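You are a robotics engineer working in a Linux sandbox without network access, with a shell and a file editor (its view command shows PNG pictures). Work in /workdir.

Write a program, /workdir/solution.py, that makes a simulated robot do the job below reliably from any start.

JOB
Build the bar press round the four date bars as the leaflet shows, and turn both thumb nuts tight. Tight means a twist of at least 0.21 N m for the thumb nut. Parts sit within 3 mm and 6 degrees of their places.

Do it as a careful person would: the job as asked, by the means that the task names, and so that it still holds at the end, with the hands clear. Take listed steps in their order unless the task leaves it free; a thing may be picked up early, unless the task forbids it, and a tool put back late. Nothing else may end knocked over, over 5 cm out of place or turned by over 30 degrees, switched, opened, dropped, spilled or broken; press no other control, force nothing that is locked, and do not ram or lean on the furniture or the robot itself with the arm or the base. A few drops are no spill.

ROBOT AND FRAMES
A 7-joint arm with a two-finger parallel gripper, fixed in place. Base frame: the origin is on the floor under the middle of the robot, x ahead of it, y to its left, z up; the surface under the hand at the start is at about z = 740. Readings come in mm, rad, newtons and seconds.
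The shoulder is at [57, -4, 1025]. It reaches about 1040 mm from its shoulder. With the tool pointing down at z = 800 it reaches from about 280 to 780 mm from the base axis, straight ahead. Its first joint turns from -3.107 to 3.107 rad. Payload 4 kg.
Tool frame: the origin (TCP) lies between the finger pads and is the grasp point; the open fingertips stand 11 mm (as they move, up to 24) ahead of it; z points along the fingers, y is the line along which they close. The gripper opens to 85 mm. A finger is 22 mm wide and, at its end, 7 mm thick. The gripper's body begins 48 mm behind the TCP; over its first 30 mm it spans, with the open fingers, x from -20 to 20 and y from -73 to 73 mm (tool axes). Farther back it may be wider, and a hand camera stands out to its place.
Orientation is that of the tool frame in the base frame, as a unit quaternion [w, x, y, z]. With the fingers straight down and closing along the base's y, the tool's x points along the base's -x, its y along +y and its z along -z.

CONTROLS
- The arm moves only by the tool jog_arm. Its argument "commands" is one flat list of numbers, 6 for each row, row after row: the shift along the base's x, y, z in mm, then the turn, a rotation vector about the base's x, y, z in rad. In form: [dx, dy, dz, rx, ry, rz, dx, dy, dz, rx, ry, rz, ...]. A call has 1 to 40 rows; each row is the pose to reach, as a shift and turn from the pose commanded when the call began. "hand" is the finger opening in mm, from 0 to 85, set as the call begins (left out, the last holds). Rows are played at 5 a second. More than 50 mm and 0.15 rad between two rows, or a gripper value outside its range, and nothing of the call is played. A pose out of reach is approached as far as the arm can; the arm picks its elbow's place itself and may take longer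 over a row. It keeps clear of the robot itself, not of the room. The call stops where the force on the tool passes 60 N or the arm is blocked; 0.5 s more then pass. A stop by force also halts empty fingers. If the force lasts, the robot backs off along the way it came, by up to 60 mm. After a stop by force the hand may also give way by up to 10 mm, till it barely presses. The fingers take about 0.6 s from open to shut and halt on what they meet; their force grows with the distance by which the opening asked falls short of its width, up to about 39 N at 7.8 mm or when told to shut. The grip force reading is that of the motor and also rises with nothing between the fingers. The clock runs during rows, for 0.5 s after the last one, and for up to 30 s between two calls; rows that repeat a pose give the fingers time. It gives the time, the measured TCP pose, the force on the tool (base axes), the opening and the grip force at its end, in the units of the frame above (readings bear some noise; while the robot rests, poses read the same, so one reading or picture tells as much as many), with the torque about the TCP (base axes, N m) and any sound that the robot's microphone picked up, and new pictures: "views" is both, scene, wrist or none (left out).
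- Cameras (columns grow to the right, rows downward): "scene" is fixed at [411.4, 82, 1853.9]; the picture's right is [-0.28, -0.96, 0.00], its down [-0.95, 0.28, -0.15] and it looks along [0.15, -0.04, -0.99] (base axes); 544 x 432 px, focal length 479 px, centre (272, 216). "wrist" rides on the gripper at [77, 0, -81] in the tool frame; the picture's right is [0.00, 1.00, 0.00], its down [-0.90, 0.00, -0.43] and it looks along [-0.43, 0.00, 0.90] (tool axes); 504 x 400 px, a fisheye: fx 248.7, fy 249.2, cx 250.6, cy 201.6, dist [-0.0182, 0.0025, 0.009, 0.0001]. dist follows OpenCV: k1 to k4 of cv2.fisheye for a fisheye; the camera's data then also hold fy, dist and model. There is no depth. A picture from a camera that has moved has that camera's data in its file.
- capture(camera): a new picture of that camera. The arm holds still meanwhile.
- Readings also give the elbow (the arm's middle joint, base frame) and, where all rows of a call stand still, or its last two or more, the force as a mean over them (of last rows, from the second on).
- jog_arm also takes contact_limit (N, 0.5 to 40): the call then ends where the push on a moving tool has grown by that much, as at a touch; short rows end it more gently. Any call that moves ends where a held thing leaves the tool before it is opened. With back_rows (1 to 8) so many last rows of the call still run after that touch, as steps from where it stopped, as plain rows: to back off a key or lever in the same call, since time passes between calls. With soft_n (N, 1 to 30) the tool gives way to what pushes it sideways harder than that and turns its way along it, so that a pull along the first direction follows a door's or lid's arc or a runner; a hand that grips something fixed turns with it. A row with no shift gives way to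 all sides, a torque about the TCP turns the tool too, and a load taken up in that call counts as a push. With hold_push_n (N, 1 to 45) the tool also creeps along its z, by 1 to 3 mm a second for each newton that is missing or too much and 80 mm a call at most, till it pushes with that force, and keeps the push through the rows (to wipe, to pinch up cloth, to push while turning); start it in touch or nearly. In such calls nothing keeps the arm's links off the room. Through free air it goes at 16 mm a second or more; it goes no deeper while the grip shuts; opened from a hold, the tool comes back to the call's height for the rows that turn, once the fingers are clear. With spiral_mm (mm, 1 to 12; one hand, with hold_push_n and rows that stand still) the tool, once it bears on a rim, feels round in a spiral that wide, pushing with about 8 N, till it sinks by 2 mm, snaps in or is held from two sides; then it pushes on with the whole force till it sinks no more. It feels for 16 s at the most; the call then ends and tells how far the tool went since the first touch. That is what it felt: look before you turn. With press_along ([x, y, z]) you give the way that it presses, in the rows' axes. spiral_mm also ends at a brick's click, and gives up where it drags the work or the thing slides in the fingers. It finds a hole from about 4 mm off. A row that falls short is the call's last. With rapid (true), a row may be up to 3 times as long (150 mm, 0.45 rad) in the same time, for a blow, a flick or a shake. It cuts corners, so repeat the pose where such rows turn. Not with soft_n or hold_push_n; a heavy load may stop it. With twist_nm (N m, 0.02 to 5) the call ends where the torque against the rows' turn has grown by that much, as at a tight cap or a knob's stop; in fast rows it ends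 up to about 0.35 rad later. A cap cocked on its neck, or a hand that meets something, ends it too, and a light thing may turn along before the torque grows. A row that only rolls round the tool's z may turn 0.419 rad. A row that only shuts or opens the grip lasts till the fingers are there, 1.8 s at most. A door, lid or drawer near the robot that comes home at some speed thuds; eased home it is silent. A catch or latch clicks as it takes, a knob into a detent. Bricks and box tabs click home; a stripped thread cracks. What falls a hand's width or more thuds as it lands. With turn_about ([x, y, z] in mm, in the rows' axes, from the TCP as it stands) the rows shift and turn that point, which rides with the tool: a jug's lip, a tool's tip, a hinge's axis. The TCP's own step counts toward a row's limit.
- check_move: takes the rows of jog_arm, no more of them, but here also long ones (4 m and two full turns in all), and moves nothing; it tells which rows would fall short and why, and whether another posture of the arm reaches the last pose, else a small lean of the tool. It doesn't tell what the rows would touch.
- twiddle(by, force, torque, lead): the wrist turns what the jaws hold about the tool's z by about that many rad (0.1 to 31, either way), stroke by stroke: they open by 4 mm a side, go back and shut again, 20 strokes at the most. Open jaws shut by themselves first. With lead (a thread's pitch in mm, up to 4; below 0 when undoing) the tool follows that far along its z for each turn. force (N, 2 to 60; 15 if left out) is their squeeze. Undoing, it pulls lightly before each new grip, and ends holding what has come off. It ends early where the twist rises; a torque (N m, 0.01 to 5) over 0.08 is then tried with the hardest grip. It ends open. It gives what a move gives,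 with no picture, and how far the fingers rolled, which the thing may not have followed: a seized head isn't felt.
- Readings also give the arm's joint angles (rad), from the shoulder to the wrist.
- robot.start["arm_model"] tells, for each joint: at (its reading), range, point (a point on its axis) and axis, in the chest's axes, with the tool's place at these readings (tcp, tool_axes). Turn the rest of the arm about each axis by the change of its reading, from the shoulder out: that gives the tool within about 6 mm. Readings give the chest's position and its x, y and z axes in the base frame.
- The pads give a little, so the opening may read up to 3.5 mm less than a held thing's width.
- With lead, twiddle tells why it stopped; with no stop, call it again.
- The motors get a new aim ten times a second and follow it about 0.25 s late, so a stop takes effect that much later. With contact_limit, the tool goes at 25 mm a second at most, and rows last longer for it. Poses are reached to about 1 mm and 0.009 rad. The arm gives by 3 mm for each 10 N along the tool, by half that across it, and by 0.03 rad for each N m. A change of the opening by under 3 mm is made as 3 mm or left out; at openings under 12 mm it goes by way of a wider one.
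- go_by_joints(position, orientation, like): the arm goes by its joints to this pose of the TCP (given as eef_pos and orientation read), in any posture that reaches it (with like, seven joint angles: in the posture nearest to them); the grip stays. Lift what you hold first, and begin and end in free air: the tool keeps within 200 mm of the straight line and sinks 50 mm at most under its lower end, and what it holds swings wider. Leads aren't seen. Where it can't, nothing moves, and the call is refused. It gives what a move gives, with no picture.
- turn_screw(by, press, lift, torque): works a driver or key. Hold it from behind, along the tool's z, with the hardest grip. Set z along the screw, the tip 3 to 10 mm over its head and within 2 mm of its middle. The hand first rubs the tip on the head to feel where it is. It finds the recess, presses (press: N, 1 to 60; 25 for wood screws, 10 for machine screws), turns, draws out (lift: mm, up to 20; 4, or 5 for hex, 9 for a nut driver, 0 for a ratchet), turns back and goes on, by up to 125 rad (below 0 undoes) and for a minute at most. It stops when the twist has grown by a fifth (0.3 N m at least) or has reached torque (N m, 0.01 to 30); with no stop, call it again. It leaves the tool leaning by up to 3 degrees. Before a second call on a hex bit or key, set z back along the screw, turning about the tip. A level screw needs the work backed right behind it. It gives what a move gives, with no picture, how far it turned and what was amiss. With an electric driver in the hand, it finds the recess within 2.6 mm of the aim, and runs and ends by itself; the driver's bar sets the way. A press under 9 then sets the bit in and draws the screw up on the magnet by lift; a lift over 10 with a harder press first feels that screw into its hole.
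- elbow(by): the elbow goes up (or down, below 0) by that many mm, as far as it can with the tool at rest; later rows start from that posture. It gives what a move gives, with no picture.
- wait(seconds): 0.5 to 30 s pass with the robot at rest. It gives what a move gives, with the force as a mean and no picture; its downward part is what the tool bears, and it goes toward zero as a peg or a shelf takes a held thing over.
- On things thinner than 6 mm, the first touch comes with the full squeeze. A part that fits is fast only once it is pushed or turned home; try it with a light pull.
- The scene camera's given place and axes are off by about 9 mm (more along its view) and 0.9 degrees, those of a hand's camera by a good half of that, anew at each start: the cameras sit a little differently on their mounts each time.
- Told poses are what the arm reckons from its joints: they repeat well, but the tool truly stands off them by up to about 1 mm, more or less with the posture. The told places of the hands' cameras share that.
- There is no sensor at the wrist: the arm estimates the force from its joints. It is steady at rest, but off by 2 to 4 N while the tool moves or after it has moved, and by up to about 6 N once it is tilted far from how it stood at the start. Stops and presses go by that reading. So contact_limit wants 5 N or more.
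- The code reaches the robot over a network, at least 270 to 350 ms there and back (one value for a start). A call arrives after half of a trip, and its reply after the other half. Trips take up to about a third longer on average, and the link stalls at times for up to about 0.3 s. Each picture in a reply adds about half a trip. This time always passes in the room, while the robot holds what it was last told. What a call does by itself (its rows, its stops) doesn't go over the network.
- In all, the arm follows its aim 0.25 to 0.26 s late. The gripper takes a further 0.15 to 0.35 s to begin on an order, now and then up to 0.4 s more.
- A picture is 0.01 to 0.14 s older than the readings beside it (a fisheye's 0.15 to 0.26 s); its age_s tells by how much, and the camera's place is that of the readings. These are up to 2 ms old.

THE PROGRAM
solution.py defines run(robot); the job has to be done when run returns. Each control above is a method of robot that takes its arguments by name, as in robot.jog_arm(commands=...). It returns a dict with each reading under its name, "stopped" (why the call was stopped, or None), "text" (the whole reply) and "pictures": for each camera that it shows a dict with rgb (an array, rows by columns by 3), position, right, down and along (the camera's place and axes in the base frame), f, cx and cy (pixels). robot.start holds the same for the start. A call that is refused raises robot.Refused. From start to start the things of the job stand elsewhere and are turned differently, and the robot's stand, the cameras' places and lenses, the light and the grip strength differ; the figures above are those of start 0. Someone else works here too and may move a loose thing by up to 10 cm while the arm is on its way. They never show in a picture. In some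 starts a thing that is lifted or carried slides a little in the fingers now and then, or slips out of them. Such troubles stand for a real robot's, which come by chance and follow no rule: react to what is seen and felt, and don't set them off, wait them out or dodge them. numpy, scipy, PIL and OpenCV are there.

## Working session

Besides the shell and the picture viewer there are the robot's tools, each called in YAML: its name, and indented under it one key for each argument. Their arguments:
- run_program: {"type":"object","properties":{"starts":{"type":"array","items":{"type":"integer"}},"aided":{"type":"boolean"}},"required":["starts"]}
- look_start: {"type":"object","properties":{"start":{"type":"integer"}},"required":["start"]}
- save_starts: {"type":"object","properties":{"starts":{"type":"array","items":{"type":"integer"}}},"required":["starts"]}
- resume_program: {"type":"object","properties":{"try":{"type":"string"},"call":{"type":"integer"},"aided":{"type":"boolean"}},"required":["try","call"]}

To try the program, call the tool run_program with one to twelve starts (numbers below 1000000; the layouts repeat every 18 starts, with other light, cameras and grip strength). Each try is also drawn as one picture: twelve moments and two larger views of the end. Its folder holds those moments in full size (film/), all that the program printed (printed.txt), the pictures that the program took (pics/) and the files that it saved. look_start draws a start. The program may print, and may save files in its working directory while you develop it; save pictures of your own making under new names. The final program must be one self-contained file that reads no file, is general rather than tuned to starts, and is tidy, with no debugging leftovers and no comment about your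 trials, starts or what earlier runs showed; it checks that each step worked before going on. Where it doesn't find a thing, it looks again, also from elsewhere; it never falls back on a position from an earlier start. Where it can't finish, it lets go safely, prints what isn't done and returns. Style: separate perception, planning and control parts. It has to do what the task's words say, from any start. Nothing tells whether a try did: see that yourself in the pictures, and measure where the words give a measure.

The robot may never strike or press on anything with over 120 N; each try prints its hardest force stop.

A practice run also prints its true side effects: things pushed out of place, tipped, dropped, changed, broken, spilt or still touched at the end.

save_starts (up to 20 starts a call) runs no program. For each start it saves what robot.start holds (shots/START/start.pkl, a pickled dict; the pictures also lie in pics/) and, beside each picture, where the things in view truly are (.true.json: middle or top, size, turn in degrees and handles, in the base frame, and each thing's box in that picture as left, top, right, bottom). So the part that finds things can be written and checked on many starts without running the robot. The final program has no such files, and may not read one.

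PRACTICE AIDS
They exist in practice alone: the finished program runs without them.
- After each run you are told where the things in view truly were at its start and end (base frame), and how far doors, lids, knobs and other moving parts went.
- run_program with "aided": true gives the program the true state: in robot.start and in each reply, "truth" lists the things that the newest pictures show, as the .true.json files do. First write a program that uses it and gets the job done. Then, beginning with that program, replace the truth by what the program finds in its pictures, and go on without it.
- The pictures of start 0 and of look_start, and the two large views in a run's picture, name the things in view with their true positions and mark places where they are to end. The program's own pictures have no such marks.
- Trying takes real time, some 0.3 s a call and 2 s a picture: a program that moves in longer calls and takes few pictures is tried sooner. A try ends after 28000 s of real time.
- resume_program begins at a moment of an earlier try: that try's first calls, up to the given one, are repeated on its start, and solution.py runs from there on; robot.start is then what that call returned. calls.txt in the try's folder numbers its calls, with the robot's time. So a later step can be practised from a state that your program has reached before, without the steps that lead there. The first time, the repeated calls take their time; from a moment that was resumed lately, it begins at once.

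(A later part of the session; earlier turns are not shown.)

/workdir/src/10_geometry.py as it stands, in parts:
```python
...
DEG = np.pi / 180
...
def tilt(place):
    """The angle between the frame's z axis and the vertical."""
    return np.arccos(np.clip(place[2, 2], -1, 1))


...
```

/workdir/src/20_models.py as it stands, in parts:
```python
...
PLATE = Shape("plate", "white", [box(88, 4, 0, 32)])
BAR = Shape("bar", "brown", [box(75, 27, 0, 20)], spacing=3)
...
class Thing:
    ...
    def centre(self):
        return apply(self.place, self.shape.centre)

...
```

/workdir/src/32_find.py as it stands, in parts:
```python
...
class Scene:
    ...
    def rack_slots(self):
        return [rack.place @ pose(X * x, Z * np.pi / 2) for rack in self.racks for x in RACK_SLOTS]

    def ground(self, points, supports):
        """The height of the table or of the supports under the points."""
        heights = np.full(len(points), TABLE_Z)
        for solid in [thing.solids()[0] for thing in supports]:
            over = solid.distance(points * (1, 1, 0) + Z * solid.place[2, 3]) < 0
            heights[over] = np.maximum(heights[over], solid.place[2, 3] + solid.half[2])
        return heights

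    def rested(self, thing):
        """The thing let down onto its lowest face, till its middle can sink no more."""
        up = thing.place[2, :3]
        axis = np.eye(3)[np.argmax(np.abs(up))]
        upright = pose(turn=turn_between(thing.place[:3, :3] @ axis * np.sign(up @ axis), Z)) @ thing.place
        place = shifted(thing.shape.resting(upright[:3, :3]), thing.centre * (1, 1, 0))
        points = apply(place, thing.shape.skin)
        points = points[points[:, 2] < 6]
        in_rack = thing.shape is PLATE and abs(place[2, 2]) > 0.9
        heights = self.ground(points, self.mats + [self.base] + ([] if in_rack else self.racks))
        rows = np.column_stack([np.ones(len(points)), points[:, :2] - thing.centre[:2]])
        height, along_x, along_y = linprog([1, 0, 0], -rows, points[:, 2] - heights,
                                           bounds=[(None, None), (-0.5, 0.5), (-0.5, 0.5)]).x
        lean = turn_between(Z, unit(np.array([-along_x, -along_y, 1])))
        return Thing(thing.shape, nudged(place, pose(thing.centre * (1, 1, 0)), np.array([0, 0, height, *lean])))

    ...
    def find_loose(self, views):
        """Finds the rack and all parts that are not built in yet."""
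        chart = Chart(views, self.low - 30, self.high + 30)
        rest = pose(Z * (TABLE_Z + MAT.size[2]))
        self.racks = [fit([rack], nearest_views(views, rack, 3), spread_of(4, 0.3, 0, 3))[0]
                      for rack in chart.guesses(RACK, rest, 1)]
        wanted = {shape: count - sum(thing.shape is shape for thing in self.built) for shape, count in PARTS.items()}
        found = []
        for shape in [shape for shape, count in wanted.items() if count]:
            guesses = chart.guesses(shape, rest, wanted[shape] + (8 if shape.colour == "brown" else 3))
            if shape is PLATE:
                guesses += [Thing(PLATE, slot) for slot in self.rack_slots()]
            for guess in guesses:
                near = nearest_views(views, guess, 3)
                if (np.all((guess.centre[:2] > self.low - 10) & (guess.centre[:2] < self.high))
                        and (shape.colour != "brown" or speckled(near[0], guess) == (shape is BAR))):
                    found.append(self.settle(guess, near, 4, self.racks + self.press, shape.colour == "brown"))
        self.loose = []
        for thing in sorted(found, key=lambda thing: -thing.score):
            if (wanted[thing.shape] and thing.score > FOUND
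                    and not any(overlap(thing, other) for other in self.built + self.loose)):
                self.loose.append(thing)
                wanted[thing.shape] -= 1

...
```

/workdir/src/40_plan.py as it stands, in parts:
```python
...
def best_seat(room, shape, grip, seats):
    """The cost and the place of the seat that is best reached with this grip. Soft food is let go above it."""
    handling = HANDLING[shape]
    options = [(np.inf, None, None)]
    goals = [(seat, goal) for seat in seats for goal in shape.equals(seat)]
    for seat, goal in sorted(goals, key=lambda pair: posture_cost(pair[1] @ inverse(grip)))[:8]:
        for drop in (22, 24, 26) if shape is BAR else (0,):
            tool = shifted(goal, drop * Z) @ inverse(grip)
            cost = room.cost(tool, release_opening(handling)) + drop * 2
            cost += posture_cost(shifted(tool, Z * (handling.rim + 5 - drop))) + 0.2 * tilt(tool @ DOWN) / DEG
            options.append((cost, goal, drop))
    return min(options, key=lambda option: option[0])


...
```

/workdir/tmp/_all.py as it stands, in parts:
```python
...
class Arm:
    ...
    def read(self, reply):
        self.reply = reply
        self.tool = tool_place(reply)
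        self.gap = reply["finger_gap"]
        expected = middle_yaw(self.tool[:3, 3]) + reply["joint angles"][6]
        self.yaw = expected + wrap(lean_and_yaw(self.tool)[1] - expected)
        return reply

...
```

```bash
                part = part if part in parts else parts[attempt // 2 % len(parts)]
                self.take(part)
                seat, drop = self.over_seat() if self.pick.turn_over is None else (None, None)
                if seat is None:
                    part = self.put_aside()
                elif shape is NUT:
                    return self.screw_on(seat)
                else:
                    self.insert(seat, drop)
                    self.let_go()
                    return self.check_seated(part, seat)
            except Trouble as trouble:
                print(f"{trouble}; looking again")
                self.recover()
        raise Unfinished(f"a {shape.name} isn't built in")

    def pull_base_near(self):
        """Draws the base closer by its near stud if the far one is out of reach."""
        arm, scene = self.arm, self.scene
        pull = pull_needed(scene)
        if not pull.any():
            return
        stud = min((apply(scene.base.place, (x, 0, STUD_TOP - 22)) for x in (-STUD_X, STUD_X)),
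                   key=lambda point: np.linalg.norm(point - SHOULDER))
        tool = tool_pose(stud, heading(pull) + np.pi / 2)
        if scene.follow_press([arm.look_from(tool, hand=40)], spread_of(3, 0.3, 0.1, 1.5)) and arm.feel(tool, 5):
            arm.set_hand(0)
            arm.move(shifted(arm.tool, pull), 2)
            arm.set_hand(40)
            scene.move_press(shifted(scene.base.place, pull))
        arm.rise(look=True)
        if not scene.follow_press([arm.view()], spread_of(4, 0.3, 0.1, 3)):
            self.take_stock()

    # The nuts

    def screw_on(self, seat):
        arm, nut, rim = self.arm, self.held, self.pick.handling.rim
        self.aim(seat)
        arm.move(self.tool_for(seat, rim + 2.5, 2.0 * X))
        arm.feel(shifted(arm.tool, -6 * Z), 0.5, 5)
        top = arm.tool[2, 3]
        for offset in search_pattern(0.5):
            arm.move(shifted(arm.tool, 2.5 * Z))
            above = self.tool_for(seat, rim, offset)
            above[2, 3] = top + 2
            arm.trim(above, 0.2)
            arm.feel(shifted(arm.tool, -7 * Z), 0.5, 5)
            if arm.tool[2, 3] < top - 1.3:
                break
        else:
            raise Trouble("the nut doesn't go onto the stud")
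        axis = arm.tool
        self.held, arm.load = None, np.zeros((1, 3))
        for _ in range(8):
            reply = arm.read(arm.robot.twiddle(by=31, lead=THREAD_PITCH))
            if reply["stopped"]:
                break
        arm.rise(look=True)
        self.check_seated(nut, seat)

    def tighten(self):
        arm = self.arm
        for nut in 2 * [thing for thing in self.scene.built if thing.shape is NUT]:
            tool = tool_pose(nut.place[:3, 3] + Z * (HANDLING[NUT].tip + finger_reach(29)), middle_yaw(nut.centre))
            arm.look_from(tool, hand=42)
            arm.feel(tool, 4)
            for _ in range(4):
                if arm.read(arm.robot.twiddle(by=31, lead=THREAD_PITCH, torque=TIGHT))["stopped"]:
                    break
            arm.rise(look=True)

    def build(self):
        self.get_bearings()
        self.pull_base_near()
        for shape, count in PARTS.items():
            for _ in range(count):
                self.build_in(shape)
        self.tighten()


def run(robot):
    builder = Builder(robot)
    try:
        builder.build()
        print("The press is built and both nuts are tight.")
    except (Unfinished, Trouble, robot.Refused) as reason:
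        print(f"Not finished: {reason}")
    builder.arm.rise()
E
python3 - <<'E'
p='/workdir/src/40_plan.py'; s=open(p).read()
s=s.replace('''def misfit(thing, seat):
    """How far the thing is from the seat: the shift of its middle, and its turn."""
    turns = [np.linalg.norm(rotation_vector(inverse(place) @ thing.place)) for place in thing.shape.equals(seat)]
    turn = tilt(inverse(seat) @ thing.place) if thing.shape.turns > 2 else min(turns)
    return np.linalg.norm(thing.centre - apply(seat, thing.shape.centre)), turn
''','''def closest_equal(thing, place):
    """Of the places in which the thing looks as it does, the one that is turned least from this place."""
    if thing.shape.turns > 2:
        middle = pose(thing.centre, turn_between(place[:3, 2], thing.place[:3, 2])) @ pose(turn=place[:3, :3])
        return middle @ pose(-thing.shape.centre)
    return max(thing.shape.equals(thing.place), key=lambda equal: equal[:3, 0] @ place[:3, 0])


def misfit(thing, place):
    """How far the thing is from the place: the shift of its middle, and its turn."""
    turn = rotation_vector(inverse(place) @ closest_equal(thing, place))
    return np.linalg.norm(thing.centre - apply(place, thing.shape.centre)), np.linalg.norm(turn)
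''')
open(p,'w').write(s)
p='/workdir/src/10_geometry.py'; s=open(p).read()
s=s.replace("import dataclass, field","import dataclass, field, replace")
open(p,'w').write(s)
E
cat > dev/dbg.py <<'E'


# ---------------- development only ----------------
import pickle as _pk, time as _tm, traceback as _tb
np.set_printoptions(suppress=True, linewidth=220, precision=2)
_LOG=[]; _CALLS=[]; _NOTES=[]; _FITS=[]
def _d(t): return f"{t.shape.name} {t.centre[0]:.1f} {t.centre[1]:.1f} {t.centre[2]:.1f} y{heading(t.place[:3,0])/DEG:.1f} t{tilt(t.place)/DEG:.1f} s{t.score:.2f}"
def _note(*a): _NOTES.append(f"[{len(_LOG)-1}] "+' '.join(str(x) for x in a))
def _truth(t):
    for r in _LOG[::-1]:
        if r.get('truth'):
            c=[q for q in r['truth'] if t.shape.name.replace('beam','bridge') in q['name'] and np.linalg.norm(t.centre-q['centre'])<25]
            if c: q=min(c,key=lambda q:np.linalg.norm(t.centre-q['centre'])); return f"| true d{t.centre-q['centre']} y{q['yaw']:.0f} t{q['tilt']}"
            return '| ?'
    return ''
def _keep(tag,views,things): _FITS.append((len(_LOG)-1,tag,[v.n for v in views],[(t.shape.name,t.place.copy(),t.score) for t in things]))
class _Robot:
    def __init__(s,r): s._r=r; s.start=r.start; s.Refused=r.Refused; _LOG.append(r.start); _CALLS.append(('start',{})); r.start['n']=0
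    def __getattr__(s,name):
        def call(**kw):
            r=getattr(s._r,name)(**kw); r['n']=len(_LOG); _LOG.append(r); _CALLS.append((name,kw))
            l,y=lean_and_yaw(tool_place(r)); st=(r['stopped'] or '')
            st='TOUCH' if 'changed by as much' in st else st[:150]
            k={a:(round(b,1) if isinstance(b,float) else b) for a,b in kw.items() if a!='commands' and b!='none'}
            c=np.array(kw['commands'][-6:-3]) if 'commands' in kw else ''
            _NOTES.append(f"   {len(_LOG)-1} {name[:3]} {r['time_s']:.0f}s {c} {k or ''} -> {r['eef_pos']} l{l[:2]/DEG} y{y/DEG:.1f} F{r['force']} g{r['finger_gap']}/{r['finger_force']} q7 {r['joint angles'][6]} {st} {r.get('fingers rolled','')}")
            return r
        return call
def _wrap(owner,name,after=None,before=None):
    f=getattr(owner,name) if owner is not None else globals()[name]
    def g(*a,**k):
        if before: before(*a,**k)
        r=f(*a,**k)
        if after: after(r,*a,**k)
        return r
    if owner is None: globals()[name]=g
    else: setattr(owner,name,g)
_S={'deep':0}
_wrap(View,'__init__',lambda r,s,c,rep: setattr(s,'n',rep.get('n')))
def _a(r,s,g,v,*a,**k):
    if not _S['deep']: _note('settle',_d(r),_truth(r)); _keep('settle',v,[r])
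_wrap(Scene,'settle',_a)
def _a(r,s,v): _S['deep']=0; _note('loose',len(s.loose),s.low,s.high,'; '.join(_d(t) for t in s.things)); _keep('survey',v,s.things)
_wrap(Scene,'find_loose',_a,lambda *a:_S.update(deep=1))
def _a(r,s,v,*a): _note('press',r,'moved',(s.base.place-_S['b'])[:3,3],_d(s.base)); _keep('press',v,s.press)
_wrap(Scene,'follow_press',_a,lambda s,*a:_S.update(b=s.base.place.copy()))
def _a(r,shape,grip,view,*a):
    g=inverse(view.tool)@r.place; _note('held',_d(r),'d',apply(g,shape.centre)-apply(grip,shape.centre),rotation_vector(g@inverse(grip))/DEG,_truth(r)); _keep('held',[view],[r])
_wrap(None,'fit_held',_a)
def _a(r,c,b,v): _note('calib',_d(r),c.mount[:3,3],rotation_vector(inverse(c.told_mount)@c.mount)/DEG,_truth(r)); _S['mount']=c.mount; _S['wood']=c.wood
_wrap(None,'calibrate',_a)
def _a(r,sc,part,seats):
    if r is None: _note('plan none',len(seats))
    else: g=inverse(r.grip); _note('plan',f'cost {r.cost:.1f} open {r.opening:.0f} at',apply(g,Z*finger_reach(r.handling.width)),'lean',np.round(tilt(g@DOWN)/DEG),'tool lean',np.round(tilt(r.tool@DOWN)/DEG),r.turn_over,f'{_tm.process_time()-_S["t"]:.1f}s')
_wrap(None,'plan_pick',_a,lambda *a:_S.update(t=_tm.process_time()))
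def _a(r,s,part,seat): t=s.scene.built[-1]; _note('SEATED',_d(t),'off',(inverse(s.scene.base.place@seat)@t.place)[:3,3],_truth(t)); _keep('seated',[s.arm.view()],s.scene.press)
_wrap(Builder,'check_seated',_a)
_wrap(Builder,'build_in',None,lambda s,shape:_note('=====',shape.name))
_wrap(Builder,'put_aside',None,lambda s:_note('PUT ASIDE'))
_wrap(Trouble,'__init__',None,lambda s,*a:_note('TROUBLE',*a))
_run=run
def run(robot):
    t=_tm.time()
    try: _run(_Robot(robot))
    except Exception: _NOTES.append(_tb.format_exc()); print(_tb.format_exc()[-600:])
    print('calls',len(_LOG),'pics',sum(bool(r.get('pictures')) for r in _LOG),'robot s',_LOG[-1]['time_s'],'real',round(_tm.time()-t),'cpu',round(_tm.process_time()))
    open('notes.txt','w').write('\n'.join(_NOTES)+'\n')
    _pk.dump(_LOG,open('log.pkl','wb')); _pk.dump((_CALLS,_FITS,_S),open('dbg.pkl','wb'))
E
cat > mk.sh <<'E'
#!/bin/bash
cd /workdir; cat src/[0-8]*.py > solution.py; [ "$1" = final ] || cat dev/dbg.py >> solution.py; python3 -c "import solution"; wc -l solution.py
E
chmod +x mk.sh; ./mk.sh
cat > dev/t5.py <<'E'
from h import *
for s in map(int,sys.argv[1:]):
    cam,vs,L=load(f'/workdir/runs/011_start{s}/log.pkl'); t0=time.time(); S=vs[1:7]
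    cam.balance(S); sc=find_scene(S)
    sc.base=calibrate(cam,sc.base,vs[7:10] if s in (26,30,35) else vs[7:])
    sc.mats=[fit([m],S,spread_of(4,.1,0,2))[0] for m in sc.mats]
    sc.find_loose(S); print(s,len(sc.loose),pull_needed(sc),round(time.time()-t0)); sc.move_press(shifted(sc.base.place,pull_needed(sc)))
    for shape in PARTS:
        for part in [t for t in sc.loose if t.shape is shape]:
            t0=time.time(); seats=free_seats(sc,shape); r=plan_pick(sc,part,seats)
            if r is None: print('  NONE',desc(part),round(time.time()-t0,1)); seat=seats[0]
            else:
                g=inverse(r.grip); c,seat,drop=best_seat(Room(sc,part),shape,r.grip,seats)
                print('  ',desc(part),f'cost {r.cost:.1f} ({c:.1f}) open {r.opening:.0f} at',apply(g,Z*finger_reach(r.handling.width)),'lean',np.round(tilt(g@DOWN)/DEG),np.round(tilt(r.tool@DOWN)/DEG),r.turn_over,drop,round(time.time()-t0,1))
            sc.loose.remove(part); sc.built.append(Thing(shape,seats[0] if seat is None else seat))
E
cd dev; python3 t5.py 28
```

```text
1649 solution.py
28 20 [-13.29  -2.57  -0.  ] 15
   wall    741.1  371.4 762.6 yaw  -90.0 tilt  0.1 s 0.68 cost 12.4 (0.3) open 37 at [35.  0. 11.] lean 0.0 10.0 None 0 0.5
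   wall    788.5  371.3 762.6 yaw   90.0 tilt  0.1 s 0.66 cost 18.6 (0.1) open 41 at [-17.5  -0.   11. ] lean 0.0 20.0 None 0 0.4
   plate   658.4  283.2 764.4 yaw  180.0 tilt  0.0 s 0.72 cost 1.9 (1.6) open 22 at [ 0.  0. 17.] lean 0.0 0.0 None 0 0.1
   plate   658.2  371.3 764.5 yaw  179.8 tilt  0.0 s 0.67 cost 1.9 (1.6) open 22 at [ 0.  0. 17.] lean 0.0 0.0 None 0 0.1
   plate   657.6  415.4 764.4 yaw  179.9 tilt  0.0 s 0.66 cost 4.7 (1.7) open 22 at [22.  0. 17.] lean 0.0 0.0 None 0 0.2
   plate   657.5  327.5 764.3 yaw -179.8 tilt  0.0 s 0.65 cost 9.7 (3.2) open 22 at [22.  0. 17.] lean 8.0 8.0 None 0 0.7
   plate   844.3  -37.1 767.3 yaw   88.4 tilt  6.5 s 0.64 cost 32.0 (2.3) open 14 at [-22.   0.  21.] lean 0.0 11.0 None 0 2.3
   bar     544.5  286.9 758.0 yaw    0.5 tilt  0.0 s 0.75 cost 50.2 (49.9) open 45 at [ 0.  0. 12.] lean 0.0 0.0 None 24 6.2
   bar     528.2  523.7 752.7 yaw    2.8 tilt 25.7 s 0.72 cost 56.7 (49.9) open 39 at [ 9. -0. 12.] lean 0.0 26.0 None 24 6.0
   bar     544.1  454.9 758.8 yaw   -1.9 tilt  9.2 s 0.70 cost 53.9 (52.6) open 45 at [ 0.  0. 12.] lean 0.0 9.0 None 24 3.5
   bar     544.0  399.0 758.1 yaw   -0.5 tilt  0.0 s 0.67 cost 53.0 (52.6) open 45 at [ 0.  0. 12.] lean 0.0 0.0 None 24 1.9
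   block   548.9 -131.8 765.8 yaw -179.6 tilt  0.1 s 0.72 cost 1.7 (1.6) open 36 at [ 0.  0. 17.] lean 0.0 0.0 None 0 0.1
   block   532.3 -224.0 765.4 yaw   87.5 tilt  0.0 s 0.68 cost 2.3 (1.6) open 36 at [ 0.  0. 17.] lean 0.0 0.0 None 0 0.1
   block   541.4 -343.1 765.7 yaw   88.3 tilt  0.6 s 0.67 cost 2.2 (1.6) open 36 at [ 0.  0. 17.] lean 0.0 1.0 None 0 0.1
   block   598.5 -321.0 765.3 yaw  107.9 tilt  0.0 s 0.64 cost 2.0 (1.6) open 36 at [ 0.  0. 17.] lean 0.0 0.0 None 0 0.0
   beam    734.0 -218.9 755.0 yaw   90.1 tilt  0.0 s 0.68 cost 3.4 (0.7) open 46 at [20.   0.   3.5] lean 0.0 0.0 None 0 0.1
   spacer  633.0 -170.8 754.9 yaw   13.4 tilt  0.0 s 0.67 cost 3.6 (3.6) open 40 at [ 0. -0.  2.] lean 0.0 0.0 None 0 0.2
   spacer  691.6 -116.6 754.9 yaw   12.8 tilt  0.0 s 0.62 cost 3.7 (3.6) open 40 at [ 0. -0.  2.] lean 0.0 0.0 None 0 0.2
   nut     494.8 -339.2 756.4 yaw    0.5 tilt  4.5 s 0.77 cost 0.6 (0.1) open 47 at [-0.   0.   4.7] lean 0.0 4.0 None 0 0.2
   nut     691.0 -234.8 756.0 yaw   -0.6 tilt  0.0 s 0.74 cost 0.4 (0.1) open 47 at [-0.   0.   4.7] lean 0.0 0.0 None 0 0.1
```

```bash
cd /workdir; python3 - <<'E'
p='src/32_find.py'; s=open(p).read()
s=s.replace("(guess.centre[:2] < self.high))","(guess.centre[:2] < self.high - (20, 0)))")
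s=s.replace('''        for thing in sorted(found, key=lambda thing: -thing.score):
''','''        for thing in sorted(found, key=lambda thing: -thing.score - 0.2 * self.in_rack(thing)):
''')
s=s.replace('''    def ground(self''','''    def in_rack(self, thing):
        return thing.shape is PLATE and tilt(thing.place) < 30 * DEG and any(
            np.linalg.norm(thing.centre[:2] - slot[:2, 3]) < 10 for slot in self.rack_slots())

    def ground(self''')
s=s.replace('''        in_rack = thing.shape is PLATE and abs(place[2, 2]) > 0.9
        heights = self.ground(points, self.mats + [self.base] + ([] if in_rack else self.racks))
''','''        heights = self.ground(points, self.mats + [self.base] + ([] if self.in_rack(thing) else self.racks))
''')
open(p,'w').write(s)
p='src/40_plan.py'; s=open(p).read()
s=s.replace("for drop in (22, 24, 26) if shape is BAR else (0,):","for more in (0, 2, 4) if shape is BAR else (0,):\n            drop = handling.rim - handling.tip + 3 + more if shape is BAR else 0").replace("+ drop * 2","+ 2 * more")
open(p,'w').write(s)
E
./mk.sh
```

```text
1653 solution.py
```

run_program:
  starts: [4]
  aided: true

```text
start 4: the program ran to its end; ended at 490 s after 154 calls; force stops 0; side effects: none; picture: runs/012_start4/film.png
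truly, at the start (base frame, mm): press base middle [530.0, 0.0, 791.0], turned 10.0 degrees; grooved wall middle [641.0, 320.0, 762.0], turned -90.0 degrees; grooved wall middle [688.0, 320.0, 762.0], turned 90.0 degrees; parting plate middle [558.0, 408.0, 764.0], turned -90.0 degrees; parting plate middle [558.0, 364.0, 764.0], turned -90.0 degrees; parting plate middle [558.0, 320.0, 764.0], turned -90.0 degrees; parting plate middle [558.0, 276.0, 764.0], turned -90.0 degrees; parting plate middle [558.0, 232.0, 764.0], turned -90.0 degrees; date bar middle [456.0, 420.0, 758.0], turned -31.0 degrees; pressing block middle [448.0, -183.0, 765.0], turned -90.0 degrees; date bar middle [445.0, 348.0, 758.0], turned -90.0 degrees; pressing block middle [448.0, -241.0, 765.0], turned -90.0 degrees; date bar middle [445.0, 292.0, 758.0], turned -90.0 degrees; pressing block middle [448.0, -299.0, 765.0], turned -90.0 degrees; date bar middle [445.0, 236.0, 758.0], turned -90.0 degrees; pressing block middle [448.0, -357.0, 765.0], turned -90.0 degrees
truly, at the end (base frame, mm): press base middle [530.0, 0.0, 791.0], turned 10.0 degrees; grooved wall middle [496.0, 162.0, 748.0], turned 168.0 degrees; grooved wall middle [539.0, -47.0, 765.0], turned 10.0 degrees; parting plate middle [558.0, 408.0, 764.0], turned -90.0 degrees; parting plate middle [558.0, 364.0, 764.0], turned -90.0 degrees; parting plate middle [558.0, 320.0, 764.0], turned -90.0 degrees; parting plate middle [558.0, 276.0, 764.0], turned -90.0 degrees; parting plate middle [558.0, 232.0, 764.0], turned -90.0 degrees; date bar middle [456.0, 420.0, 758.0], turned -31.0 degrees; pressing block middle [448.0, -183.0, 765.0], turned -90.0 degrees; date bar middle [445.0, 348.0, 758.0], turned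 -90.0 degrees; pressing block middle [448.0, -241.0, 765.0], turned -90.0 degrees; date bar middle [445.0, 292.0, 758.0], turned -90.0 degrees; pressing block middle [448.0, -299.0, 765.0], turned -90.0 degrees; date bar middle [445.0, 236.0, 758.0], turned -90.0 degrees; pressing block middle [448.0, -357.0, 765.0], turned -90.0 degrees
the wall isn't held as it should be (opening 85.1 mm); looking again
no wall is to be seen; looking again
no wall is to be seen; looking again
no wall is to be seen; looking again
no wall is to be seen; looking again
no wall is to be seen; looking again
no wall is to be seen; looking again
no wall is to be seen; looking again
Not finished: a wall isn't built in
calls 155 pics 109 robot s 489.8 real 496 cpu 139
```

```bash
cd /workdir; sed -n '9,200p' runs/012_start4/notes.txt | grep -v "^\[.*loose" | cut -c1-215 | head -100
```

```text
   9 jog 26s [ -0.6 219.7   0.5] {'views': 'wrist', 'hand': 85} -> [411.6, -120.2, 979.0] l[-0.23  0.11] y179.9 F[-0.2, -0.8, -0.9] g85.1/0.1 q7 0.225  
   10 jog 36s [179.27 184.61 -98.03] {'views': 'wrist'} -> [591.0, 64.3, 880.8] l[-17.37  14.04] y50.0 F[-1.2, -0.8, -1.0] g85.1/0.1 q7 -2.468  
   11 jog 40s [-59.   -52.91  14.36] {'views': 'wrist'} -> [532.0, 11.5, 895.3] l[7.7 3. ] y109.9 F[-0.6, -0.4, 0.9] g85.1/0.0 q7 -1.199  
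   12 jog 43s [-64.57  45.83 -14.28] {'views': 'wrist'} -> [467.3, 56.9, 881.0] l[-17.96 -21.4 ] y139.7 F[-1.3, 1.5, -0.6] g85.1/0.0 q7 -1.899  
   13 jog 46s [ 27.94 -57.49  41.  ] {'views': 'wrist'} -> [495.5, -0.1, 922.0] l[ 0.01 -5.04] y-179.8 F[-1.5, 0.4, -0.5] g85.1/0.1 q7 -0.335  
   14 jog 49s [-27.95 -58.38 -40.98] {'views': 'wrist'} -> [467.6, -58.5, 881.2] l[ 17.89 -21.62] y-140.3 F[0.6, 0.7, 0.5] g85.1/0.1 q7 0.63  
   15 jog 52s [64.7  46.   13.96] {'views': 'wrist'} -> [531.9, -12.8, 894.9] l[-7.5   2.73] y-110.2 F[-0.9, 1.2, 0.6] g85.1/0.0 q7 0.639  
   16 jog 56s [ 59.09 -52.51 -13.93] {'views': 'wrist'} -> [591.4, -65.0, 880.7] l[16.88 14.15] y-49.9 F[0.1, 0.6, -0.4] g85.1/0.0 q7 2.03  
[16] calib base 529.8 0.3 792.3 y10.0 t0.0 s0.79 [ 71.79  -1.2  -89.49] [ 0.44 -0.2   0.2 ] | true d[-0.16  0.27  1.27] y10 t0
[16] ===== wall
   17 jog 70s [ 37.45 370.9   -2.21] {'views': 'wrist', 'hand': 60} -> [628.5, 306.3, 878.4] l[-0.16  0.  ] y-90.2 F[-1.1, 0.6, 0.1] g60.0/0.0 q7 0.744  
   18 jog 72s [120.35  -0.65   5.54] {'views': 'wrist', 'hand': 60} -> [749.2, 304.6, 884.3] l[  4.8 -10.3] y-89.8 F[-0.9, 0.6, 0.7] g60.0/0.0 q7 0.963  
[18] settle wall 688.2 320.3 766.5 y89.8 t1.0 s0.62 | true d[0.24 0.29 4.49] y90 t0
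[18] plan cost 1.3 open 34 at [ 0.  0. 11.] lean 0.0 tool lean 1.0 None 0.0s
   19 jog 74s [-60.16  15.43  -4.47] {'hand': 34.0} -> [689.0, 320.3, 879.8] l[ 1.93 -2.44] y-90.5 F[0.0, -0.6, 0.5] g33.9/0.0 q7 0.895  
   20 jog 78s [  0.04  -0.27 -65.5 ] {'views': 'wrist', 'contact_limit': 8} -> [688.9, 319.8, 814.0] l[0.  1.3] y-90.1 F[-1.8, 0.9, 0.0] g33.9/0.3 q7 0.944  
[20] settle wall 688.9 319.9 764.1 y89.6 t0.1 s0.59 | true d[ 0.92 -0.14  2.13] y90 t0
   21 jog 82s [  0.04   0.05 -28.62] {'contact_limit': 6} -> [689.0, 320.0, 785.5] l[ 0.24 -0.08] y-90.6 F[-1.4, 0.9, 0.2] g33.9/0.1 q7 0.878  
   22 jog 84s [0. 0. 0.] {'hand': 0.0} -> [689.0, 320.3, 785.8] l[ 0.32 -0.16] y-90.6 F[-1.7, 1.5, 0.2] g16.0/39.9 q7 0.878  
   23 jog 86s [ 0.  0. 20.]  -> [688.9, 320.0, 806.0] l[ 0.32 -0.16] y-90.6 F[-0.5, 1.4, -0.3] g16.0/39.8 q7 0.888  
   24 jog 88s [ 0.    0.   88.31]  -> [688.5, 320.2, 894.0] l[ 1.61 -2.44] y-90.6 F[0.7, 0.2, -0.2] g16.0/39.9 q7 0.904  
   25 jog 91s [-150.34 -367.2    -2.75] {'views': 'wrist'} -> [538.8, -47.0, 891.4] l[-0.47  0.07] y-169.8 F[0.8, 0.2, -0.1] g16.0/39.4 q7 -0.113  
[25] held wall 538.5 -48.2 870.7 y9.8 t0.5 s0.53 d [-0.4   0.98 -0.5 ] [ 0.15 -0.11  0.29] | true d[ 0.51 -1.21  2.65] y10 t1
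[25] press True moved [0.67 0.02 0.  ] base 530.5 0.2 792.3 y9.7 t0.1 s0.79
   26 jog 96s [ -0.03   0.99 -85.75] {'views': 'wrist', 'contact_limit': 8} -> [538.7, -45.6, 805.4] l[-0.1  -0.12] y-169.9 F[-1.7, -0.3, 0.0] g16.0/40.2 q7 -0.18  
[26] held wall 538.5 -46.8 784.6 y10.0 t0.1 s0.60 d [0.03 0.12 0.07] [-0.04  0.03 -0.13] | true d[ 0.55 -0.75  2.57] y10 t1
[26] press True moved [0.88 0.28 0.66] base 531.3 0.4 792.9 y9.9 t0.2 s0.79
   27 jog 98s [ 1.06 -0.08 -2.59]  -> [539.5, -47.0, 803.0] l[0.57 0.05] y-169.9 F[-1.5, -0.4, -0.5] g16.0/39.8 q7 -0.168  
   28 jog 99s [ 0.26  1.32 -0.19]  -> [539.4, -46.5, 802.7] l[-0.21 -0.25] y-169.9 F[-2.3, -2.5, -1.0] g16.0/39.6 q7 -0.182  
   29 jog 100s [0.36 0.82 0.11]  -> [539.3, -46.4, 802.6] l[-0.21 -0.25] y-169.9 F[-3.4, -3.6, -0.2] g16.0/39.7 q7 -0.183  
   30 jog 101s [0.46 0.72 0.21]  -> [539.4, -46.6, 802.6] l[ 0.01 -0.11] y-169.9 F[-3.9, -3.8, -0.4] g16.0/39.9 q7 -0.178  
   31 jog 102s [0.36 0.92 0.21]  -> [539.4, -46.5, 802.6] l[-0.1  -0.12] y-169.9 F[-4.2, -4.6, -2.0] g16.0/40.4 q7 -0.18  
   32 jog 104s [ 0.   0.  -7.5] {'views': 'wrist', 'contact_limit': 5} -> [539.5, -46.3, 801.7] l[-0.24  0.09] y-169.9 F[-0.8, 0.3, -0.9] g16.0/39.7 q7 -0.18 TOUCH 
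   33 jog 106s [-0.1 -0.2  3.9]  -> [539.6, -46.2, 805.5] l[-0.12  0.1 ] y-169.9 F[0.0, 0.5, -2.1] g16.0/39.6 q7 -0.176  
   34 jog 107s [0.16 0.52 0.81] {'views': 'wrist', 'contact_limit': 8} -> [539.3, -45.8, 806.4] l[ 0.25 -0.21] y-169.9 F[0.3, 0.5, -2.7] g16.0/40.0 q7 -0.171  
[34] held wall 539.1 -46.7 785.6 y9.8 t0.4 s0.61 d [-0.01 -0.13  0.01] [0.01 0.07 0.04] | true d[ 0.14 -0.72  2.56] y10 t0
[34] press True moved [-0.55  0.03  0.19] base 530.8 0.4 793.1 y10.0 t0.3 s0.79
   35 jog 109s [ 0.02 -0.02 -3.46]  -> [539.4, -46.4, 803.3] l[ 0.12 -0.1 ] y-169.9 F[-1.3, -1.0, -2.1] g16.0/39.7 q7 -0.173  
   36 jog 110s [-0.08  0.58 -0.36]  -> [539.5, -46.3, 803.4] l[ 0.01 -0.11] y-169.9 F[-2.7, -1.9, 0.3] g16.0/40.2 q7 -0.175  
   37 jog 111s [-0.18  0.48 -0.46]  -> [539.5, -46.2, 803.4] l[-0.1  -0.12] y-169.9 F[-1.5, -2.6, 0.1] g16.0/39.3 q7 -0.176  
   38 jog 112s [-0.18  0.38 -0.46]  -> [539.6, -46.5, 803.4] l[0.46 0.04] y-169.9 F[-1.7, -2.3, 2.0] g16.0/39.2 q7 -0.169  
   39 jog 114s [-0.28  0.68 -0.46]  -> [539.5, -46.1, 803.3] l[-0.1  -0.12] y-169.9 F[-1.4, -4.3, 2.7] g16.0/39.8 q7 -0.178  
   40 jog 116s [ 0.   0.  -7.5] {'views': 'wrist', 'contact_limit': 5} -> [539.5, -45.7, 803.5] l[-0.33 -0.14] y-169.9 F[-0.3, -2.8, -0.4] g16.0/40.0 q7 -0.182 TOUCH 
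   41 jog 117s [ 0.  -0.4  2.8]  -> [539.0, -43.8, 806.2] l[ 0.35 -0.08] y-169.9 F[-1.1, 0.4, -0.9] g16.0/39.4 q7 -0.171  
   42 jog 118s [ 0.32 -2.02  0.24] {'views': 'wrist', 'contact_limit': 8} -> [539.2, -45.8, 805.9] l[ 0.35 -0.08] y-169.4 F[0.0, 1.7, -0.7] g16.0/40.0 q7 -0.159  
[42] held wall 539.0 -46.7 785.0 y10.3 t0.5 s0.59 d [-0.01 -0.04  0.02] [0.03 0.08 0.05] | true d[-0.04 -0.65  3.04] y11 t0
[42] press True moved [ 0.09  0.15 -0.02] base 530.9 0.5 793.1 y10.0 t0.3 s0.79
   43 jog 120s [ 0.99  0.48 -2.99]  -> [540.1, -45.6, 803.9] l[0.23 0.02] y-169.9 F[-1.3, -0.8, -0.1] g16.0/39.6 q7 -0.169  
   44 jog 121s [ 0.09  0.28 -0.99]  -> [540.0, -45.7, 803.8] l[ 0.24 -0.09] y-169.9 F[-1.2, 0.0, 1.1] g16.0/40.1 q7 -0.168  
   45 jog 122s [ 0.19  0.38 -0.89]  -> [539.9, -45.5, 803.7] l[-0.23 -0.02] y-169.9 F[-3.1, -0.9, 3.3] g16.0/40.1 q7 -0.176  
   46 jog 124s [ 0.29  0.18 -0.79]  -> [540.0, -45.6, 803.7] l[-0.01  0.11] y-169.8 F[-3.1, -1.5, 5.6] g16.0/39.8 q7 -0.171  
   47 jog 125s [ 0.19  0.28 -0.79]  -> [540.0, -45.6, 803.6] l[-0.12  0.1 ] y-169.8 F[-4.8, -2.2, 7.7] g16.0/39.6 q7 -0.171  
   48 jog 127s [ 0.   0.  -7.5] {'views': 'wrist', 'contact_limit': 5} -> [540.1, -45.3, 803.8] l[-0.36  0.2 ] y-169.8 F[-1.1, -0.9, 0.5] g16.0/40.1 q7 -0.173 TOUCH 
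   49 jog 128s [-0.1 -0.3  2.8]  -> [541.2, -44.3, 806.2] l[0.8  0.07] y-169.3 F[-0.2, 0.4, -1.6] g16.0/39.2 q7 -0.147  
   50 jog 129s [-1.7  -1.42  0.21] {'views': 'wrist', 'contact_limit': 8} -> [539.6, -46.5, 806.6] l[ 0.01 -0.11] y-169.8 F[-0.6, 0.6, -0.4] g16.0/39.9 q7 -0.164  
[50] held wall 539.3 -47.4 785.8 y9.7 t0.3 s0.57 d [-0.04 -0.07 -0.01] [-0.    0.09  0.19] | true d[ 0.31 -0.39  2.75] y10 t0
[50] press True moved [ 0.13 -0.26 -0.04] base 531.1 0.2 793.1 y9.9 t0.4 s0.79
   51 jog 131s [ 0.07  1.21 -3.79]  -> [539.4, -46.0, 803.7] l[0.1  0.12] y-169.9 F[0.1, -1.2, 1.9] g16.0/39.5 q7 -0.166  
   52 jog 132s [ 0.27  0.71 -0.89]  -> [539.5, -46.1, 803.5] l[-0.02  0.23] y-169.9 F[-0.9, -1.9, 3.7] g16.0/40.1 q7 -0.169  
   53 jog 133s [ 0.17  0.81 -0.69]  -> [539.5, -46.2, 803.2] l[-0.12  0.1 ] y-169.7 F[-0.7, -3.9, 3.8] g16.0/39.4 q7 -0.168  
   54 jog 135s [ 0.17  0.91 -0.39]  -> [539.6, -46.4, 803.2] l[0.22 0.13] y-169.7 F[-1.7, -4.9, 4.0] g16.0/39.4 q7 -0.162  
   55 jog 136s [ 0.07  1.11 -0.39]  -> [539.6, -46.3, 803.2] l[0.1  0.12] y-169.7 F[-3.4, -5.8, 6.3] g16.0/39.6 q7 -0.164  
   56 jog 138s [ 0.   0.  -7.5] {'views': 'wrist', 'contact_limit': 5} -> [539.3, -46.3, 803.2] l[-0.12  0.1 ] y-169.7 F[-1.1, 0.5, -0.5] g16.0/39.8 q7 -0.166 TOUCH 
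   57 jog 139s [0.3 0.  3. ]  -> [540.1, -46.3, 806.2] l[-0.12  0.1 ] y-169.7 F[-1.3, 1.5, -0.9] g16.0/39.8 q7 -0.162  
   58 jog 140s [-0.43  0.21  0.11] {'views': 'wrist', 'contact_limit': 8} -> [539.4, -45.5, 805.7] l[0.67 0.18] y-169.7 F[-1.5, -0.4, -0.5] g16.0/39.8 q7 -0.15  
[58] held wall 539.0 -46.2 784.9 y9.8 t0.8 s0.61 d [-0.    0.01 -0.06] [-0.08 -0.02  0.02] | true d[-0.   -0.2   2.91] y10 t0
[58] press True moved [ 0.12 -0.21  0.15] base 531.2 -0.1 793.2 y10.1 t0.4 s0.79
   59 jog 142s [-0.19 -0.42 -2.83]  -> [539.4, -46.3, 803.7] l[-0.13  0.22] y-169.7 F[-1.9, 0.9, -0.1] g16.0/39.8 q7 -0.164  
   60 jog 143s [-0.19  0.38 -0.83]  -> [539.3, -46.2, 803.5] l[ 0.24 -0.09] y-169.6 F[-0.9, -2.2, 0.8] g16.0/40.0 q7 -0.155  
   61 jog 144s [-0.09  0.28 -0.63]  -> [539.4, -46.2, 803.5] l[0.46 0.04] y-169.6 F[0.1, -2.8, 0.7] g16.0/39.1 q7 -0.155  
   62 jog 146s [-0.19  0.28 -0.63]  -> [539.4, -46.2, 803.5] l[0.34 0.03] y-169.6 F[0.3, -2.5, 3.1] g16.0/39.8 q7 -0.155  
   63 jog 147s [-0.19  0.28 -0.63]  -> [539.6, -46.1, 803.4] l[0.09 0.24] y-169.6 F[-0.9, -3.0, 2.5] g16.0/40.1 q7 -0.157  
   64 jog 150s [ 0.   0.  -7.5] {'views': 'wrist', 'contact_limit': 5} -> [539.7, -46.2, 794.1] l[0.07 0.47] y-169.6 F[0.7, -3.2, 0.6] g16.0/39.7 q7 -0.162  
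[64] held wall 539.2 -47.2 773.3 y9.8 t0.2 s0.58 d [ 0.    0.08 -0.02] [-0.34  0.7   0.2 ] | true d[ 0.21 -0.18  2.34] y10 t0
   65 jog 152s [-0.1  0.1 -8.7] {'contact_limit': 6} -> [539.4, -46.3, 788.5] l[0.07 0.47] y-169.6 F[0.2, 0.1, 0.4] g16.0/40.3 q7 -0.166 TOUCH 
   66 jog 154s [0. 0. 0.] {'hand': 22.0} -> [539.4, -46.3, 788.5] l[0.19 0.48] y-169.6 F[0.2, 1.1, 0.1] g22.1/0.1 q7 -0.166  
   67 jog 156s [ 0.   0.  90.2] {'views': 'wrist'} -> [539.8, -46.6, 879.3] l[0.07 0.47] y-169.6 F[-0.5, 0.9, 1.0] g22.1/0.0 q7 -0.079  
[67] press True moved [-0.63 -0.27 -0.04] base 530.6 -0.3 793.2 y9.6 t0.4 s0.79
[67] SEATED wall 538.9 -46.7 766.7 y9.7 t0.4 s0.72 off [0.39 0.77 0.13] | true d[-0.13  0.34  1.68] y10 t0
[67] ===== wall
   68 jog 160s [ 39.36 351.53  -0.81] {'views': 'wrist', 'hand': 60} -> [578.8, 305.1, 877.8] l[ 0.08 -0.08] y-89.6 F[-0.8, 0.6, 0.0] g60.0/0.1 q7 0.627  
   69 jog 162s [120.36   0.72   2.14] {'views': 'wrist', 'hand': 60} -> [699.5, 305.6, 880.0] l[ 1.06 -2.18] y-89.5 F[-0.4, 0.7, -1.0] g60.0/0.0 q7 0.953  
[69] settle wall 641.9 320.1 763.7 y-90.4 t0.1 s0.73 | true d[0.87 0.14 1.73] y-90 t0
[69] plan cost 0.8 open 34 at [ 0.  0. 11.] lean 0.0 tool lean 0.0 None 0.0s
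   70 jog 164s [-57.6   14.46  -1.48] {'hand': 34.0} -> [641.3, 320.4, 878.2] l[-0.   -0.32] y-90.6 F[0.1, -0.3, -0.1] g33.9/0.0 q7 0.761  
   71 jog 168s [  0.6   -0.34 -67.13] {'views': 'wrist', 'contact_limit': 8} -> [642.4, 320.1, 811.0] l[0.32 0.16] y-90.2 F[-0.2, 0.5, -1.3] g33.9/0.1 q7 0.745  
[71] settle wall 641.9 320.1 763.8 y-90.4 t0.1 s0.72 | true d[0.88 0.14 1.84] y-90 t0
   72 jog 171s [ -0.51   0.02 -25.9 ] {'contact_limit': 6} -> [641.6, 320.5, 785.2] l[ 0. -0.] y-90.5 F[-0.8, 0.4, -1.4] g33.9/0.2 q7 0.724  
   73 jog 174s [0. 0. 0.] {'hand': 0.0} -> [641.7, 320.3, 785.2] l[ 0. -0.] y-90.5 F[-0.9, 0.5, -1.4] g16.0/40.1 q7 0.724  
   74 jog 176s [ 0.  0. 20.]  -> [641.5, 319.9, 805.4] l[ 0. -0.] y-90.5 F[-0.2, 0.2, -1.2] g16.0/39.7 q7 0.735  
   75 jog 177s [ 0.    0.   85.85]  -> [641.5, 320.8, 891.8] l[ 0. -0.] y-90.5 F[-0.1, 0.7, 1.0] g16.0/40.3 q7 0.78  
   76 jog 181s [-118.95 -273.77   -0.38] {'views': 'wrist'} -> [523.2, 46.0, 890.6] l[0.2  0.36] y-170.5 F[-0.1, 0.1, -0.8] g16.0/40.2 q7 -0.298  
[76] held wall 523.0 45.4 870.1 y-170.6 t0.6 s0.68 d [-0.14  0.7  -0.8 ] [ 0.07 -0.07  0.09] | true d[ 0.01 -0.61  2.14] y-170 t0
[76] press False moved [0. 0. 0.] base 530.6 -0.3 793.2 y9.6 t0.4 s0.79
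   77 jog 183s [-74.78 106.53  49.91] {'views': 'wrist', 'hand': 85} -> [447.6, 152.4, 940.9] l[ 0.23 -0.46] y-179.9 F[-1.3, -0.4, -0.5] g85.1/0.0 q7 -0.681  
   78 jog 186s [  0.82 260.13  -0.39] {'views': 'wrist', 'hand': 85} -> [448.4, 412.7, 940.1] l[-0.11 -0.  ] y180.0 F[-0.1, -0.2, -0.1] g85.1/0.0 q7 -1.087  
   79 jog 188s [210.1  -13.45  -6.67] {'views': 'wrist', 'hand': 85} -> [658.7, 399.2, 933.8] l[ 4.36 -6.53] y-179.9 F[-1.3, -1.4, -0.2] g85.1/0.0 q7 -0.719  
   80 jog 191s [  19.72 -246.67    6.71] {'views': 'wrist', 'hand': 85} -> [679.0, 152.1, 940.4] l[0.11 0.11] y179.8 F[0.0, -0.3, 0.3] g85.1/0.1 q7 -0.445  
   81 jog 194s [  -0.58 -239.57    0.11] {'views': 'wrist', 'hand': 85} -> [678.1, -87.0, 940.2] l[ 0.23 -0.  ] y-180.0 F[0.8, 0.2, -0.2] g85.1/0.1 q7 -0.093  
   82 jog 196s [ -29.68 -220.47    0.31] {'views': 'wrist', 'hand': 85} -> [648.2, -307.5, 940.9] l[-0.23 -0.11] y180.0 F[-0.5, 0.3, -0.4] g85.1/0.0 q7 0.312  
```

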